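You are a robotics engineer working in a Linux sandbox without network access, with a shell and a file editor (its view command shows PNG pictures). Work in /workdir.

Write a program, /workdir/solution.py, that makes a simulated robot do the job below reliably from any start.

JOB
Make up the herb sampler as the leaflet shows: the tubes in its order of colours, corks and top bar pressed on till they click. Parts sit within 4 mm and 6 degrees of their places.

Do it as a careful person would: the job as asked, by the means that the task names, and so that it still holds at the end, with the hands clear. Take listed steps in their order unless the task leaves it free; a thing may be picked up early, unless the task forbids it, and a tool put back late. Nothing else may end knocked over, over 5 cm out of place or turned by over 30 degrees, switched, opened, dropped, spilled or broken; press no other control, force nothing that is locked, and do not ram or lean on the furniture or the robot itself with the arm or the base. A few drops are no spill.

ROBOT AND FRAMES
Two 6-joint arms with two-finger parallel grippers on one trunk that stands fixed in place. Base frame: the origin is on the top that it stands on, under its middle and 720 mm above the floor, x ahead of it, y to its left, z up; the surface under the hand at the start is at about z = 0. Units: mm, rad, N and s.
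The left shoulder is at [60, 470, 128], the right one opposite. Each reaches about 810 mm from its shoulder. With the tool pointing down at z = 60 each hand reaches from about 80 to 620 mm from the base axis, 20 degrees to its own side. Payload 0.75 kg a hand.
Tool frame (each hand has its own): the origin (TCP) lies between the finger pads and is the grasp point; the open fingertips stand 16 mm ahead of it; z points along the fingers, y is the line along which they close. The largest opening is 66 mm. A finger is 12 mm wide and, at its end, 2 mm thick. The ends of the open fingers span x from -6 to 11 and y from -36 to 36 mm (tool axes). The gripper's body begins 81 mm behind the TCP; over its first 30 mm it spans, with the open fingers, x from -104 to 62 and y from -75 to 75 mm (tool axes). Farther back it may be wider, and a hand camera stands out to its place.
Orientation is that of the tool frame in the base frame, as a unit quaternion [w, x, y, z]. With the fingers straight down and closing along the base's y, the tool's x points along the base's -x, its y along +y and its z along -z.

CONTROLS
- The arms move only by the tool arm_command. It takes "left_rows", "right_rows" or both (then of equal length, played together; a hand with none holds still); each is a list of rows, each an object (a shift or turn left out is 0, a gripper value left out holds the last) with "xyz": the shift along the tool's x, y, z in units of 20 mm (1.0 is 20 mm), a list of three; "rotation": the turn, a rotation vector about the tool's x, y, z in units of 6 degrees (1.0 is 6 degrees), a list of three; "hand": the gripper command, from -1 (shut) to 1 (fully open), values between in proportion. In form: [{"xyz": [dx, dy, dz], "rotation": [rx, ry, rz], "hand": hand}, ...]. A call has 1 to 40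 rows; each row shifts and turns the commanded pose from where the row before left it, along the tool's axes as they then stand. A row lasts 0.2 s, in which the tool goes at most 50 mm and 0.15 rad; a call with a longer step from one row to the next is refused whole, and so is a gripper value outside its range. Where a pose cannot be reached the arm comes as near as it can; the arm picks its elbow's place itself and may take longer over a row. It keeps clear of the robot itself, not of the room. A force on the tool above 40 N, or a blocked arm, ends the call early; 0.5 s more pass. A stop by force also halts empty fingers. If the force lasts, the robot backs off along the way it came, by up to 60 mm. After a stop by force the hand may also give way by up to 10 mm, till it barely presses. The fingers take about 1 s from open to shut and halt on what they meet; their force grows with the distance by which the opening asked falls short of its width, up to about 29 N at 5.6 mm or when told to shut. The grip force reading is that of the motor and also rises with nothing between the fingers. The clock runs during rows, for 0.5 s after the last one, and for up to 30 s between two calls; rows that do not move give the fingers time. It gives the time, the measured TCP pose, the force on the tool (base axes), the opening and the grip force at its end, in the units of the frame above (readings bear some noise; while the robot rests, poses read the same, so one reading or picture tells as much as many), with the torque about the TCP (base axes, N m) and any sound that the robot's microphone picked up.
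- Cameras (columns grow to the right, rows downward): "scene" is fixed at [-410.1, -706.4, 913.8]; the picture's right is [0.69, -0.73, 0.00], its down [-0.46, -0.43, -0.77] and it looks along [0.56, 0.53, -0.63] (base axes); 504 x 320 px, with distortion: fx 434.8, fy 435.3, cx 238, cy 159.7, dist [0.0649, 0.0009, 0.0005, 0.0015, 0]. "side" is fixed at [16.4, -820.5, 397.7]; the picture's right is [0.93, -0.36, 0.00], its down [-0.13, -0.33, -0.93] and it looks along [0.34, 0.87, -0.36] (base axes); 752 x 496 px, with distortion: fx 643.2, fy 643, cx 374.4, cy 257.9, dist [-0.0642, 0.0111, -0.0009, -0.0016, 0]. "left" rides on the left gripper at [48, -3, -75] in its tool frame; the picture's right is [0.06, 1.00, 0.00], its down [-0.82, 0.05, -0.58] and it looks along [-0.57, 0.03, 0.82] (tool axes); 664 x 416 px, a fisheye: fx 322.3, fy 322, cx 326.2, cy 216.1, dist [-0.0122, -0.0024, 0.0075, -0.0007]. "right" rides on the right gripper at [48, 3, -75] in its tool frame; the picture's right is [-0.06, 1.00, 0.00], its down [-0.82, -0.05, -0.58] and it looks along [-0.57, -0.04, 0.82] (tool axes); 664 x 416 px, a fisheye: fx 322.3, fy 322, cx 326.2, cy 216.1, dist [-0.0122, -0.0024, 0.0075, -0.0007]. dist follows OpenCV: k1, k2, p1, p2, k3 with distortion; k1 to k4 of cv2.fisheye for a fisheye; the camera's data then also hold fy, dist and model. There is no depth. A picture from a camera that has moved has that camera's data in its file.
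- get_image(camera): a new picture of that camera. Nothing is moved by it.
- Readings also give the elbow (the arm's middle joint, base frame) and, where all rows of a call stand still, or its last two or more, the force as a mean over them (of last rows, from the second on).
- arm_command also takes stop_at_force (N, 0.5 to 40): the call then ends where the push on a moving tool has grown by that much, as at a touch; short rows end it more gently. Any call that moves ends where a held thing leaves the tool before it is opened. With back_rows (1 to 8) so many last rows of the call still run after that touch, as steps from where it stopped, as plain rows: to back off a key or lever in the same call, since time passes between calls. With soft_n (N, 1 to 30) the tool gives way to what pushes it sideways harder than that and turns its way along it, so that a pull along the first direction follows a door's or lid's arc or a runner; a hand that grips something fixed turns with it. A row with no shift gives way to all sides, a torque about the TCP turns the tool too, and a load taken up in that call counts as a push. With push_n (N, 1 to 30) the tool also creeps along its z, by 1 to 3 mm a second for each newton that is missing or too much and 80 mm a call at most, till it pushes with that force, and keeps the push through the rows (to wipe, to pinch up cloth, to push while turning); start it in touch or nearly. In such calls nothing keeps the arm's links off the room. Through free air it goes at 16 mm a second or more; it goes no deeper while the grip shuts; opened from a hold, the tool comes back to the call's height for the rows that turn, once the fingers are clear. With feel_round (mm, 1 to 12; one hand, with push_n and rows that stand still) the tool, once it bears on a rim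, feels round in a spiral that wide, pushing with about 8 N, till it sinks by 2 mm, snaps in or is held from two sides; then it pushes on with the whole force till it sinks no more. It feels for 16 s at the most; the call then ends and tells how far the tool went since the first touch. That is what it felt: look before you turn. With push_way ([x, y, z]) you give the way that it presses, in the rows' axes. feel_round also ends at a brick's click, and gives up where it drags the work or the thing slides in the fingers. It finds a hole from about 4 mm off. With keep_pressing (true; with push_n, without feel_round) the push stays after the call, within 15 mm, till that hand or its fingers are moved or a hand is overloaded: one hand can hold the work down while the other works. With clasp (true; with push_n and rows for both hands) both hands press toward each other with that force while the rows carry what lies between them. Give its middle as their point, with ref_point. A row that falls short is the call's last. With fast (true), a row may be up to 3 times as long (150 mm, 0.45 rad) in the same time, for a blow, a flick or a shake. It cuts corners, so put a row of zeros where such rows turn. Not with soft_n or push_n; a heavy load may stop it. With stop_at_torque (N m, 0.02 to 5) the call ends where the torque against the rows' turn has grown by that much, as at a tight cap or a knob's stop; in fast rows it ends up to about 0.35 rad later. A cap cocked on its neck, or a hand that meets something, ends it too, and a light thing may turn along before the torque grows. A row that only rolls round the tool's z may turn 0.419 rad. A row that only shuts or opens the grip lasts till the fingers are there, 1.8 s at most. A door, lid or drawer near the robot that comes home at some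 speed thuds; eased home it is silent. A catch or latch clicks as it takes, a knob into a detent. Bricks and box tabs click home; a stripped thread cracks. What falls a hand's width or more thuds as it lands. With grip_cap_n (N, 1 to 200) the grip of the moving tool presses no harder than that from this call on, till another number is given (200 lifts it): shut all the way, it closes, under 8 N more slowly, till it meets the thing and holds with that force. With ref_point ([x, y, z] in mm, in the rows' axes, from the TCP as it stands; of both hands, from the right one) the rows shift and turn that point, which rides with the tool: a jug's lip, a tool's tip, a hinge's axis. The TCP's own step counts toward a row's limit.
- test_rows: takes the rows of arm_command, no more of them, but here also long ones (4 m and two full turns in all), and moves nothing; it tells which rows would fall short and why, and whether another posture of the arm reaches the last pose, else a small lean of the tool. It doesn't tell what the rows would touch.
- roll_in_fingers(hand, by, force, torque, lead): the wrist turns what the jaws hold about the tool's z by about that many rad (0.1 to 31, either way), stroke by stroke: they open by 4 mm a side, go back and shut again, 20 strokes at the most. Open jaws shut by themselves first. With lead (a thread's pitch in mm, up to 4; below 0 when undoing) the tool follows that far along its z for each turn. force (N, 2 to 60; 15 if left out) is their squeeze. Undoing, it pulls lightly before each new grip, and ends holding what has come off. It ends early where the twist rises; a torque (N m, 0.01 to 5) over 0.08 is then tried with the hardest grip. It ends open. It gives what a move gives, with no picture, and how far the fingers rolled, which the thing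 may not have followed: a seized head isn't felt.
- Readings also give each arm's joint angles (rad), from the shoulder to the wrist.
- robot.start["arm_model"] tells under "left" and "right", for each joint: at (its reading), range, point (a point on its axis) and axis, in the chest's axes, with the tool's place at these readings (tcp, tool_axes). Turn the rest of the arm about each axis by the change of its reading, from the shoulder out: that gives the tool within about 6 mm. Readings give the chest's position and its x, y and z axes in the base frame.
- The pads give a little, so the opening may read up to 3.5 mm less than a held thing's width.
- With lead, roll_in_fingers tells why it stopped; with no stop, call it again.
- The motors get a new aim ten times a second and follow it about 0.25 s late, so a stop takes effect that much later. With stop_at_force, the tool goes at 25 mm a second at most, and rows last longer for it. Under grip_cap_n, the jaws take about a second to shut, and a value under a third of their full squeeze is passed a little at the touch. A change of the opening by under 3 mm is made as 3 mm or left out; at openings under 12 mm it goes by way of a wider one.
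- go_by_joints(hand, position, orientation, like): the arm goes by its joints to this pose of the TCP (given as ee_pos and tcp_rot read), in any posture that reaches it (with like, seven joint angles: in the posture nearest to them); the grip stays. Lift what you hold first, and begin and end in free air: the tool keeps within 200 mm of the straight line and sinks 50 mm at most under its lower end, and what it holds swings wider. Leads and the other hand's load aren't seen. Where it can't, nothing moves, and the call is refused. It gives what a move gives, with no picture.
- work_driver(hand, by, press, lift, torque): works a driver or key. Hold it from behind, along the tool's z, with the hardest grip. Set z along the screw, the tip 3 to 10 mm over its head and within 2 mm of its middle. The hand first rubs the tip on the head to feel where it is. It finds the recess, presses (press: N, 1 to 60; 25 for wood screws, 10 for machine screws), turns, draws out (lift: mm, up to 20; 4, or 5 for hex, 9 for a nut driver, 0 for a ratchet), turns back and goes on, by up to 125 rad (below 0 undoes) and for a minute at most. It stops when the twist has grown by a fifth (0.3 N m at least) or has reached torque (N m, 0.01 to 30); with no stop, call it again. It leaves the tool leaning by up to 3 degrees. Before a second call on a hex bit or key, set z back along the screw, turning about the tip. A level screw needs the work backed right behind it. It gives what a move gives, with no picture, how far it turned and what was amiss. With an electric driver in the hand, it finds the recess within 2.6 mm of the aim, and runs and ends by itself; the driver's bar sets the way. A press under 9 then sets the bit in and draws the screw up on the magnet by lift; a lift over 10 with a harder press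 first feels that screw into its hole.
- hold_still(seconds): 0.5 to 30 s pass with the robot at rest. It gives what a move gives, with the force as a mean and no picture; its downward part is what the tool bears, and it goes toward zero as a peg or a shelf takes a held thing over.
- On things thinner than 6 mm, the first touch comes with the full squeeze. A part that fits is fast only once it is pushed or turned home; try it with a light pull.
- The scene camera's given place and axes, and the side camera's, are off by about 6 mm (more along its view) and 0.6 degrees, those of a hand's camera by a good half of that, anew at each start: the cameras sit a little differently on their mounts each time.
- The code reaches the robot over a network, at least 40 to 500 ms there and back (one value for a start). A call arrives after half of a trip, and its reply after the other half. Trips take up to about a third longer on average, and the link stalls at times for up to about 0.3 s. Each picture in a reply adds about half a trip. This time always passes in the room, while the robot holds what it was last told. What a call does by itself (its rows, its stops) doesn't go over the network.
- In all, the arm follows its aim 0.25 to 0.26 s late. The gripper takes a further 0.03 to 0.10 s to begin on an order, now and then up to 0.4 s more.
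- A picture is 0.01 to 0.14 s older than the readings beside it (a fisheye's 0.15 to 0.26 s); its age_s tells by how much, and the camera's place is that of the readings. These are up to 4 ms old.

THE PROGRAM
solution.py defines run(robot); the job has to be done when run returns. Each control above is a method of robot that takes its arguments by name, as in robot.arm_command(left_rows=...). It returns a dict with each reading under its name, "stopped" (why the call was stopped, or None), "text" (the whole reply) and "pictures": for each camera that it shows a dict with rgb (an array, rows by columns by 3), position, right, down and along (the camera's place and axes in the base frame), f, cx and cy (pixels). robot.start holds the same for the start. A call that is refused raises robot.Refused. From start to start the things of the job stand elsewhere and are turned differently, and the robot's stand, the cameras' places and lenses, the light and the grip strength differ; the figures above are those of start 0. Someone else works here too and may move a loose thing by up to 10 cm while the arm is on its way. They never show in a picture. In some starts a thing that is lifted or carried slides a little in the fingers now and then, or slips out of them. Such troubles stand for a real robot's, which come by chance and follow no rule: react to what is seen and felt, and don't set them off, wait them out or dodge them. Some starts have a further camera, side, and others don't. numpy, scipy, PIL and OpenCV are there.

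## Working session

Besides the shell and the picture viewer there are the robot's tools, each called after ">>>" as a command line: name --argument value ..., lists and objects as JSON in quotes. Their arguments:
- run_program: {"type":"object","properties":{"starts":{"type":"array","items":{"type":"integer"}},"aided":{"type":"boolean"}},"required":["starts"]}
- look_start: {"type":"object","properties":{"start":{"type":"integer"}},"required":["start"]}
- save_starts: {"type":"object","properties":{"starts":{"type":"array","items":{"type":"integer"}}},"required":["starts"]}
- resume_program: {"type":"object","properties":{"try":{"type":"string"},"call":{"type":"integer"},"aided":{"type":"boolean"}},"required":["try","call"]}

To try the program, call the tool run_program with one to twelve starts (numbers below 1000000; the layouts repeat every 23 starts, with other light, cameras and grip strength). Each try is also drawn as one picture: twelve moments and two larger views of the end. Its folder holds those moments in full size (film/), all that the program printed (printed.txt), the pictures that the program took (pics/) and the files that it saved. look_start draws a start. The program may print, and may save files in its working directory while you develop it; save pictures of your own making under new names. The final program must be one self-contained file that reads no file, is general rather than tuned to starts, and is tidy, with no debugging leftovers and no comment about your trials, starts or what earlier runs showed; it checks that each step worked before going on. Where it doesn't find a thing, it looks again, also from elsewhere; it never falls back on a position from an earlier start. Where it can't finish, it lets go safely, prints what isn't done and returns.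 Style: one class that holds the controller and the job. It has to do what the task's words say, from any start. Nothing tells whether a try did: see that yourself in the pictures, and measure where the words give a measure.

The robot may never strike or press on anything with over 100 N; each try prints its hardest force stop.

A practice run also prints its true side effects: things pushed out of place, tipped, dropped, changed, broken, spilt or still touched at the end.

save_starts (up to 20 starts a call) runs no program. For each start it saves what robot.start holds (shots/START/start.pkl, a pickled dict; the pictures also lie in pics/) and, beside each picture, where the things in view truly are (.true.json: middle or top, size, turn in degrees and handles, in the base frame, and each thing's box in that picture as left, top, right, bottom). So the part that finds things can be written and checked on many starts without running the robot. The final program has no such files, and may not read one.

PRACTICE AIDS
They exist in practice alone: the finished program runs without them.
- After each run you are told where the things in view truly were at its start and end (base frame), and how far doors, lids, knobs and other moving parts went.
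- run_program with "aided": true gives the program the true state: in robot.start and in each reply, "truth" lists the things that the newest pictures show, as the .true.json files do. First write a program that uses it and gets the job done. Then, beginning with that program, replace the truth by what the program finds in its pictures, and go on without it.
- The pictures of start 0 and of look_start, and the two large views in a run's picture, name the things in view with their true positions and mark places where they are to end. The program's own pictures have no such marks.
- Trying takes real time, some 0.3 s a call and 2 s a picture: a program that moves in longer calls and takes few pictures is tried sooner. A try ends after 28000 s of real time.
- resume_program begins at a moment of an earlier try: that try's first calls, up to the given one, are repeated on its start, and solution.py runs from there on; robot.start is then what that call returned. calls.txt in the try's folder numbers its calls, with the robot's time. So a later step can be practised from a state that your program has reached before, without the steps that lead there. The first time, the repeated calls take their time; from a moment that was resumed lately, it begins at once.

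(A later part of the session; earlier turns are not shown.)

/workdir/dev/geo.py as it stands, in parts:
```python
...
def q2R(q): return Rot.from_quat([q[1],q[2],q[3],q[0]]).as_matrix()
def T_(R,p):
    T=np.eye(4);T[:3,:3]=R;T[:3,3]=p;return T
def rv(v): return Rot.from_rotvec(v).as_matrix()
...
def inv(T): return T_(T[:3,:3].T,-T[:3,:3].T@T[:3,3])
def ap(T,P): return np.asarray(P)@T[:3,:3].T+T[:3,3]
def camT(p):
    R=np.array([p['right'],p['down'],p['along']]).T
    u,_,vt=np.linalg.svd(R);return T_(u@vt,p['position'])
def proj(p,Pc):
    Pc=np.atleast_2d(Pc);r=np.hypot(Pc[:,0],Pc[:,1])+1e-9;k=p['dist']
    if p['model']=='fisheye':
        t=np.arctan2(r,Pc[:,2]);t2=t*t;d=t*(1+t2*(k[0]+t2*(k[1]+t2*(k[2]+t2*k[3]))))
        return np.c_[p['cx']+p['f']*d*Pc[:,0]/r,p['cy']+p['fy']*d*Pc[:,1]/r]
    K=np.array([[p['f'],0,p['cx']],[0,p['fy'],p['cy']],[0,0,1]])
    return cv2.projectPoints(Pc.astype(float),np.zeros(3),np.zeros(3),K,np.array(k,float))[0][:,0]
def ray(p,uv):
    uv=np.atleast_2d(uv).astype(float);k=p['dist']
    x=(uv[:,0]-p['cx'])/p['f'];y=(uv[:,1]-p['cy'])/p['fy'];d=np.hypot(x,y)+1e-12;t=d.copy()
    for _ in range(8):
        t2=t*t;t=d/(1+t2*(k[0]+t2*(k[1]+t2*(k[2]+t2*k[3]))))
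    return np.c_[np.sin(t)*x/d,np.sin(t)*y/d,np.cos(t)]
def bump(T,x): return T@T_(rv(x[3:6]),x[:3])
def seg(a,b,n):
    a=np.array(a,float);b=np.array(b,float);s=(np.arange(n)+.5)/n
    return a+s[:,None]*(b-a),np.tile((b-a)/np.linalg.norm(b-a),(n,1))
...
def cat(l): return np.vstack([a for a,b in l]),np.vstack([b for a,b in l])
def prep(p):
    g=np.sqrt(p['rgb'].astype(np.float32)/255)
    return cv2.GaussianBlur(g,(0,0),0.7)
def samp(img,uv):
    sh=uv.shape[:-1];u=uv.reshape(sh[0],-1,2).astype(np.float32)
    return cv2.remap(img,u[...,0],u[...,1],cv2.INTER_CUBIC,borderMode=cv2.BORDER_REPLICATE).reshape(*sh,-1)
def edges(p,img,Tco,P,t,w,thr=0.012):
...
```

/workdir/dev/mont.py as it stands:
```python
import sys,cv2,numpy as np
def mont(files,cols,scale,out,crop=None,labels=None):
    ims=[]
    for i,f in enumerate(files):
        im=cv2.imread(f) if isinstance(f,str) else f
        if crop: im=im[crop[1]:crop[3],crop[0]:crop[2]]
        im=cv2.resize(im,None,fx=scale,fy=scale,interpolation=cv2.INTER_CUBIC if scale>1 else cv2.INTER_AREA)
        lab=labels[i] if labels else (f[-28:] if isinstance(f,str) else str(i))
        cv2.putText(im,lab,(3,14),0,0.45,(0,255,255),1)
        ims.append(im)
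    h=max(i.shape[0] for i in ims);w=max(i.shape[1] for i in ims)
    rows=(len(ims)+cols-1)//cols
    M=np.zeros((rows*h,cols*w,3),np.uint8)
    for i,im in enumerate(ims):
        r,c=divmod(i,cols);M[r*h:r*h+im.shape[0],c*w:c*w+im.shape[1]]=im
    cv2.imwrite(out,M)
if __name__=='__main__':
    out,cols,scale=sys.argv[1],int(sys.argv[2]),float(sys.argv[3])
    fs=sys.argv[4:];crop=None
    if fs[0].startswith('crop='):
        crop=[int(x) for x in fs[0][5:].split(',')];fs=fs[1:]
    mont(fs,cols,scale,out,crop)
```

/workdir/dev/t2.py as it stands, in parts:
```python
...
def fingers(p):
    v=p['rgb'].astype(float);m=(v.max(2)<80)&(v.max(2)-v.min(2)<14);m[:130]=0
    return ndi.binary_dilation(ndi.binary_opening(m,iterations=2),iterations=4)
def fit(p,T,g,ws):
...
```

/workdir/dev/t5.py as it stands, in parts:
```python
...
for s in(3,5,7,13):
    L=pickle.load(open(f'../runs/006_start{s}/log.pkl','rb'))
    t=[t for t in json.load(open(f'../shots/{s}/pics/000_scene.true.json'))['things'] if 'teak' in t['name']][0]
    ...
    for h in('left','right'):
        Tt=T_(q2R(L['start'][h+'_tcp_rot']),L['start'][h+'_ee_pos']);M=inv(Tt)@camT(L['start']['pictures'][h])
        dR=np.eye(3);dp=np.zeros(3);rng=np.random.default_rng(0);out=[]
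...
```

```bash
cd /workdir
cd dev; python3 - <<'E'
from geo import *
from mont import mont
res=pickle.load(open('/tmp/cal.pkl','rb'))
ims=[]
for k in[(7,'left'),(13,'right')]:
    for i in(3,1):
        p=res[k][4][i];g=(np.sqrt(p['rgb'][...,::-1]/255.)*255).astype(np.uint8);ims.append(g[110:416,130:530].copy())
mont(ims,2,1.9,'/tmp/a.png')
E
```

```text
(no output)
```

View /tmp/a.png

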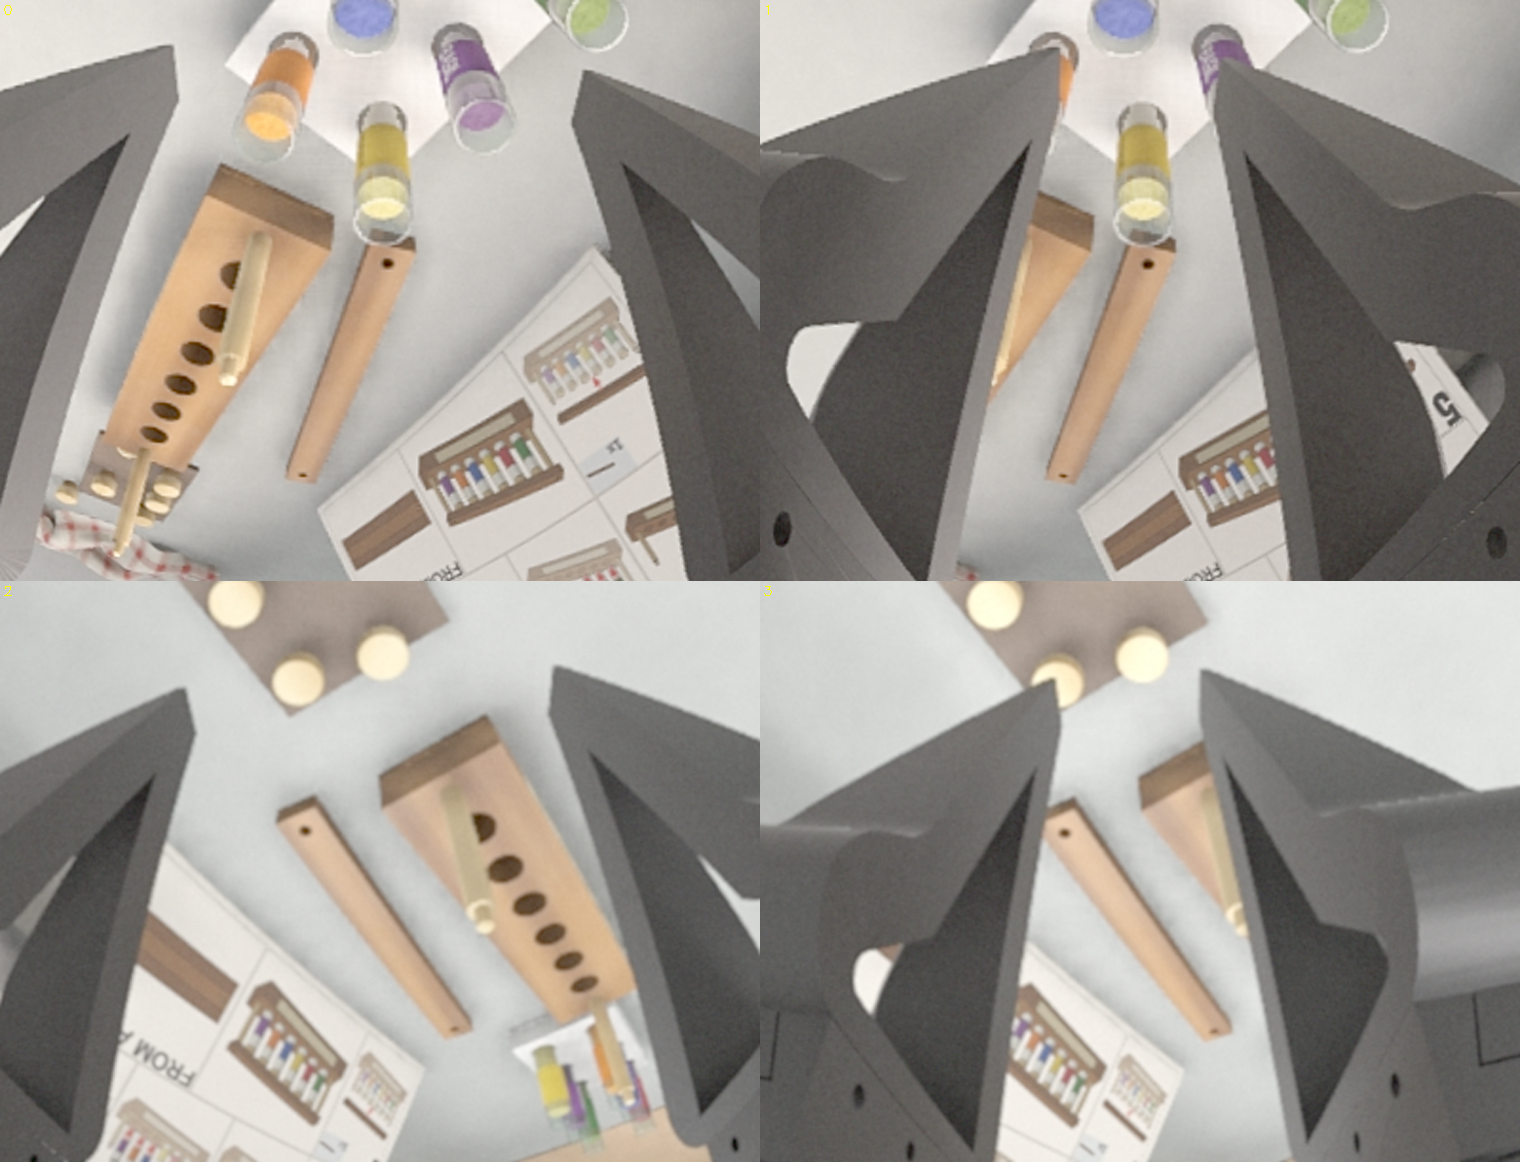

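```bash
cd /workdir/dev; cat > t7.py <<'E'
from geo import *
res=pickle.load(open('/tmp/cal.pkl','rb'))
cams=[]
Ms={'left':[],'right':[]}
for s in(3,5,7,13):
    L=pickle.load(open(f'../runs/006_start{s}/log.pkl','rb'))
    for h in('left','right'):
        m=[inv(T_(q2R(e['last'][h+'_tcp_rot']),e['last'][h+'_ee_pos']))@camT(e['reply']['pictures'][h]) for e in L['log'] if e['cam']==h]
        p=np.array([x[:3,3] for x in m]);r=np.array([Rot.from_matrix(x[:3,:3]).as_rotvec() for x in m])
        print(s,h,np.median(p,0).round(2),p.std(0).round(2),np.median(r,0).round(4),r.std(0).round(4))
        Ms[h].append(np.r_[np.median(p,0),np.median(r,0)])
Mn={h:T_(rv(np.mean(Ms[h],0)[3:]),np.mean(Ms[h],0)[:3]) for h in Ms};print(Mn)
for k,v in res.items(): cams.append((k[1],[(v[4][i],o) for i,o in((3,66),(0,42.9),(1,25))]))
for s in list(range(25))+[46]:
    st=pickle.load(open(f'../shots/{s}/start.pkl','rb'))
    for h in('left','right'): cams.append((h,[(st['pictures'][h],st[h+'_opening'])]))
def fm(g,o):
    xa,ya,yb,y2,xc,yc,xd,yd=g;l=[]
    for s in(1,-1):
        f=lambda x,y,z:np.array([x,s*(o/2+y),z])
        for a,b,n in((f(xc,yc,-4),f(xa,y2,16),14),(f(xa,ya,16),f(-xa,yb,16),6),(f(-xa,yb,16),f(xd,yd,-24),20)):
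            a,b=a+.1*(b-a),b-.1*(b-a)
            l.append(seg(a,b,n) if s>0 else seg(b,a,n))
    return cat(l)
g=np.array([6,0,0,2,12,14,-15,0.])
p=cams[5][1][0][0]
p=res[7,'left'][4][3]
M=bump(Mn['left'],np.array([.1,3.5,4.3,0,0,0]))
for nm,uv,z in(('A',(172,46),16),('B',(178,98),16),('C',(0,92),-4),('D',(55,440),-24)):
    d=M[:3,:3]@ray(p,np.array(uv)/1.9+[130,110])[0];P=M[:3,3]+d*(z-M[2,3])/d[2];print(nm,P.round(1))
    if nm=='C':g[4:6]=P[0],-P[1]-33
    if nm=='D':g[6:8]=P[0],-P[1]-33
def coarse(p,M,o):
    P,t=fm(g,o);G=prep(p).sum(2)
    X=np.array(np.meshgrid(np.arange(-9,10,1.5),np.arange(-9,10,1.5),np.arange(-18,19,2.))).reshape(3,-1).T
    Pc=ap(inv(M),P);uv=proj(p,Pc);d=proj(p,ap(inv(M),P+.1*t))-uv;d/=np.linalg.norm(d,axis=1)[:,None];n=np.c_[d[:,1],-d[:,0]]
    U=proj(p,(Pc[None]-X[:,None]).reshape(-1,3)).reshape(len(X),-1,2)
    sc=np.clip(samp(G,U+3*n)-samp(G,U-3*n),-.5,.5).sum((1,2));i=abs(sc).argmax()
    return np.r_[X[i],0,0,0],sc[i]
X=[coarse(c[1][0][0],Mn[c[0]],66) for c in cams];print([round(float(x[1])) for x in X]);X=np.array([x[0] for x in X])
imgs=[[prep(p) for p,o in c[1]] for c in cams]
from scipy.sparse import lil_matrix
for w in(6,4,3,2):
    Es=[[edges(p,im,inv(bump(Mn[c[0]],x)),*fm(g,o),w) for (p,o),im in zip(c[1],ii)] for c,x,ii in zip(cams,X,imgs)]
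    def F(v,parts=False):
        r=[]
        for i,c in enumerate(cams):
            x=v[8+6*i:14+6*i];Ti=inv(bump(Mn[c[0]],x))
            r.append(np.concatenate([(((proj(p,ap(Ti,fm(v[:8],o)[0]))-q)*n).sum(1))[ok] for (p,o),(q,n,ok) in zip(c[1],Es[i])]+[x/[3,3,6,.005,.005,.005]*.5]))
        return r if parts else np.concatenate(r)
    v=np.r_[g,X.ravel()];rs=F(v,True);sp=lil_matrix((sum(map(len,rs)),len(v)));k=0
    for i,r in enumerate(rs): sp[k:k+len(r),:8]=1;sp[k:k+len(r),8+6*i:14+6*i]=1;k+=len(r)
    r=least_squares(F,v,jac_sparsity=sp,x_scale=[1]*8+([1]*3+[.01]*3)*len(cams),loss='soft_l1',f_scale=.5,max_nfev=25)
    g=r.x[:8];X=r.x[8:].reshape(-1,6);print(g.round(2),np.median(abs(r.fun)).round(3))
Y=X*[1,1,1,57.3,57.3,57.3];print(Y[:8].round(1),Y.mean(0).round(2),Y.std(0).round(2),abs(Y).max(0).round(1))
E
time python3 t7.py
```

```text
3 left [ 48.44  -3.6  -73.97] [0.5  0.62 0.15] [-0.4902 -0.4608  1.4582] [0.0009 0.0007 0.0007]
3 right [ 47.98   3.03 -74.51] [0.21 0.19 0.17] [-0.4694 -0.4971  1.5731] [0.0011 0.0011 0.0008]
5 left [ 48.32  -2.19 -74.2 ] [0.57 0.38 0.21] [-0.49   -0.462   1.4604] [0.001  0.001  0.0009]
5 right [ 47.76   2.72 -74.48] [0.18 0.24 0.14] [-0.4686 -0.4988  1.5743] [0.0009 0.0009 0.0009]
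7 left [ 47.31  -2.83 -74.03] [0.39 0.49 0.18] [-0.4897 -0.4617  1.46  ] [0.0007 0.0009 0.0008]
7 right [ 48.09   2.76 -74.59] [0.2  0.15 0.13] [-0.4684 -0.4979  1.5745] [0.0011 0.0009 0.0008]
13 left [ 48.1   -1.99 -73.92] [0.81 0.46 0.28] [-0.4907 -0.4619  1.4594] [0.0012 0.0007 0.0007]
13 right [ 47.73   2.79 -74.5 ] [0.14 0.26 0.22] [-0.4681 -0.4986  1.5742] [0.001  0.0012 0.001 ]
{'left': array([[ 5.98636456e-02, -8.16658556e-01, -5.74007967e-01,
         4.80400757e+01],
       [ 9.98206563e-01,  4.89598586e-02,  3.44469026e-02,
        -2.65219349e+00],
       [-2.80087849e-05, -5.75040638e-01,  8.18124846e-01,
        -7.40306257e+01],
       [ 0.00000000e+00,  0.00000000e+00,  0.00000000e+00,
         1.00000000e+00]]), 'right': array([[-5.95038101e-02, -8.16760712e-01, -5.73900023e-01,
         4.78921934e+01],
       [ 9.98227981e-01, -4.84323840e-02, -3.45717007e-02,
         2.82729178e+00],
       [ 4.41460579e-04, -5.74940209e-01,  8.18195307e-01,
        -7.45197800e+01],
       [ 0.00000000e+00,  0.00000000e+00,  0.00000000e+00,
         1.00000000e+00]])}
A [  8.7 -32.   16. ]
B [ -0.5 -31.8  16. ]
C [ 10.2 -52.3  -4. ]
D [-43.5 -50.6 -24. ]
[-30, -35, -28, -35, -35, -30, -39, -36, -35, -34, -24, -28, -27, -31, -28, -34, -30, -32, -26, -29, -27, -34, -35, -28, -31, -31, -37, -31, -34, -33, -31, -33, -32, -35, -39, -35, -30, -31, -23, -28, -34, -36, -30, -35, -33, -34, -36, -34, -27, -27, -29, -30, -28, -24, -34, -36, -32, -36, -30, -34]
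[  5.26  -0.33   0.39   5.56   8.16  15.65 -32.52  11.03] 0.255
[  4.73  -0.24  -0.32   2.83   8.69  11.76 -21.14   4.79] 0.128
[  4.82   0.03  -0.02   2.47   9.01  10.56 -19.51   4.07] 0.108
[ 4.820e+00  4.000e-02 -1.000e-02  2.420e+00  8.980e+00  1.061e+01
 -1.957e+01  4.100e+00] 0.098
[[-1.8  3.6  9.8 -0.  -0.  -0.2]
 [ 1.2  3.  -3.4  0.1 -0.1  0.4]
 [-1.4  5.   3.7 -0.4  0.5  0.2]
 [ 1.3  3.2  5.6  0.1 -0.  -0.1]
 [-1.2  6.1  5.6 -0.4  0.1 -0.2]
 [ 3.2  2.6  6.9 -0.2 -0.1 -0.1]
 [-0.3  5.1 -1.2  0.5  0.1  0.1]
 [ 1.2  1.6 -6.1 -0.2 -0.2  0.2]] [ 0.01  3.17  1.77 -0.05  0.03  0.02] [2.52 2.26 4.13 0.21 0.47 0.33] [ 6.7  6.9 12.   0.6  2.3  1.4]
real	0m13.716s
user	0m13.179s
sys	0m0.836s
```

```bash
cd /workdir
python3 dev/mont.py /tmp/a.png 5 0.48 shots/{0,1,2,3,4,5,6,7,8,9,10,11,12,13,14,15,16,17,18,19,20,21,22,23,46}/pics/000_right.png
```

```text
(no output)
```

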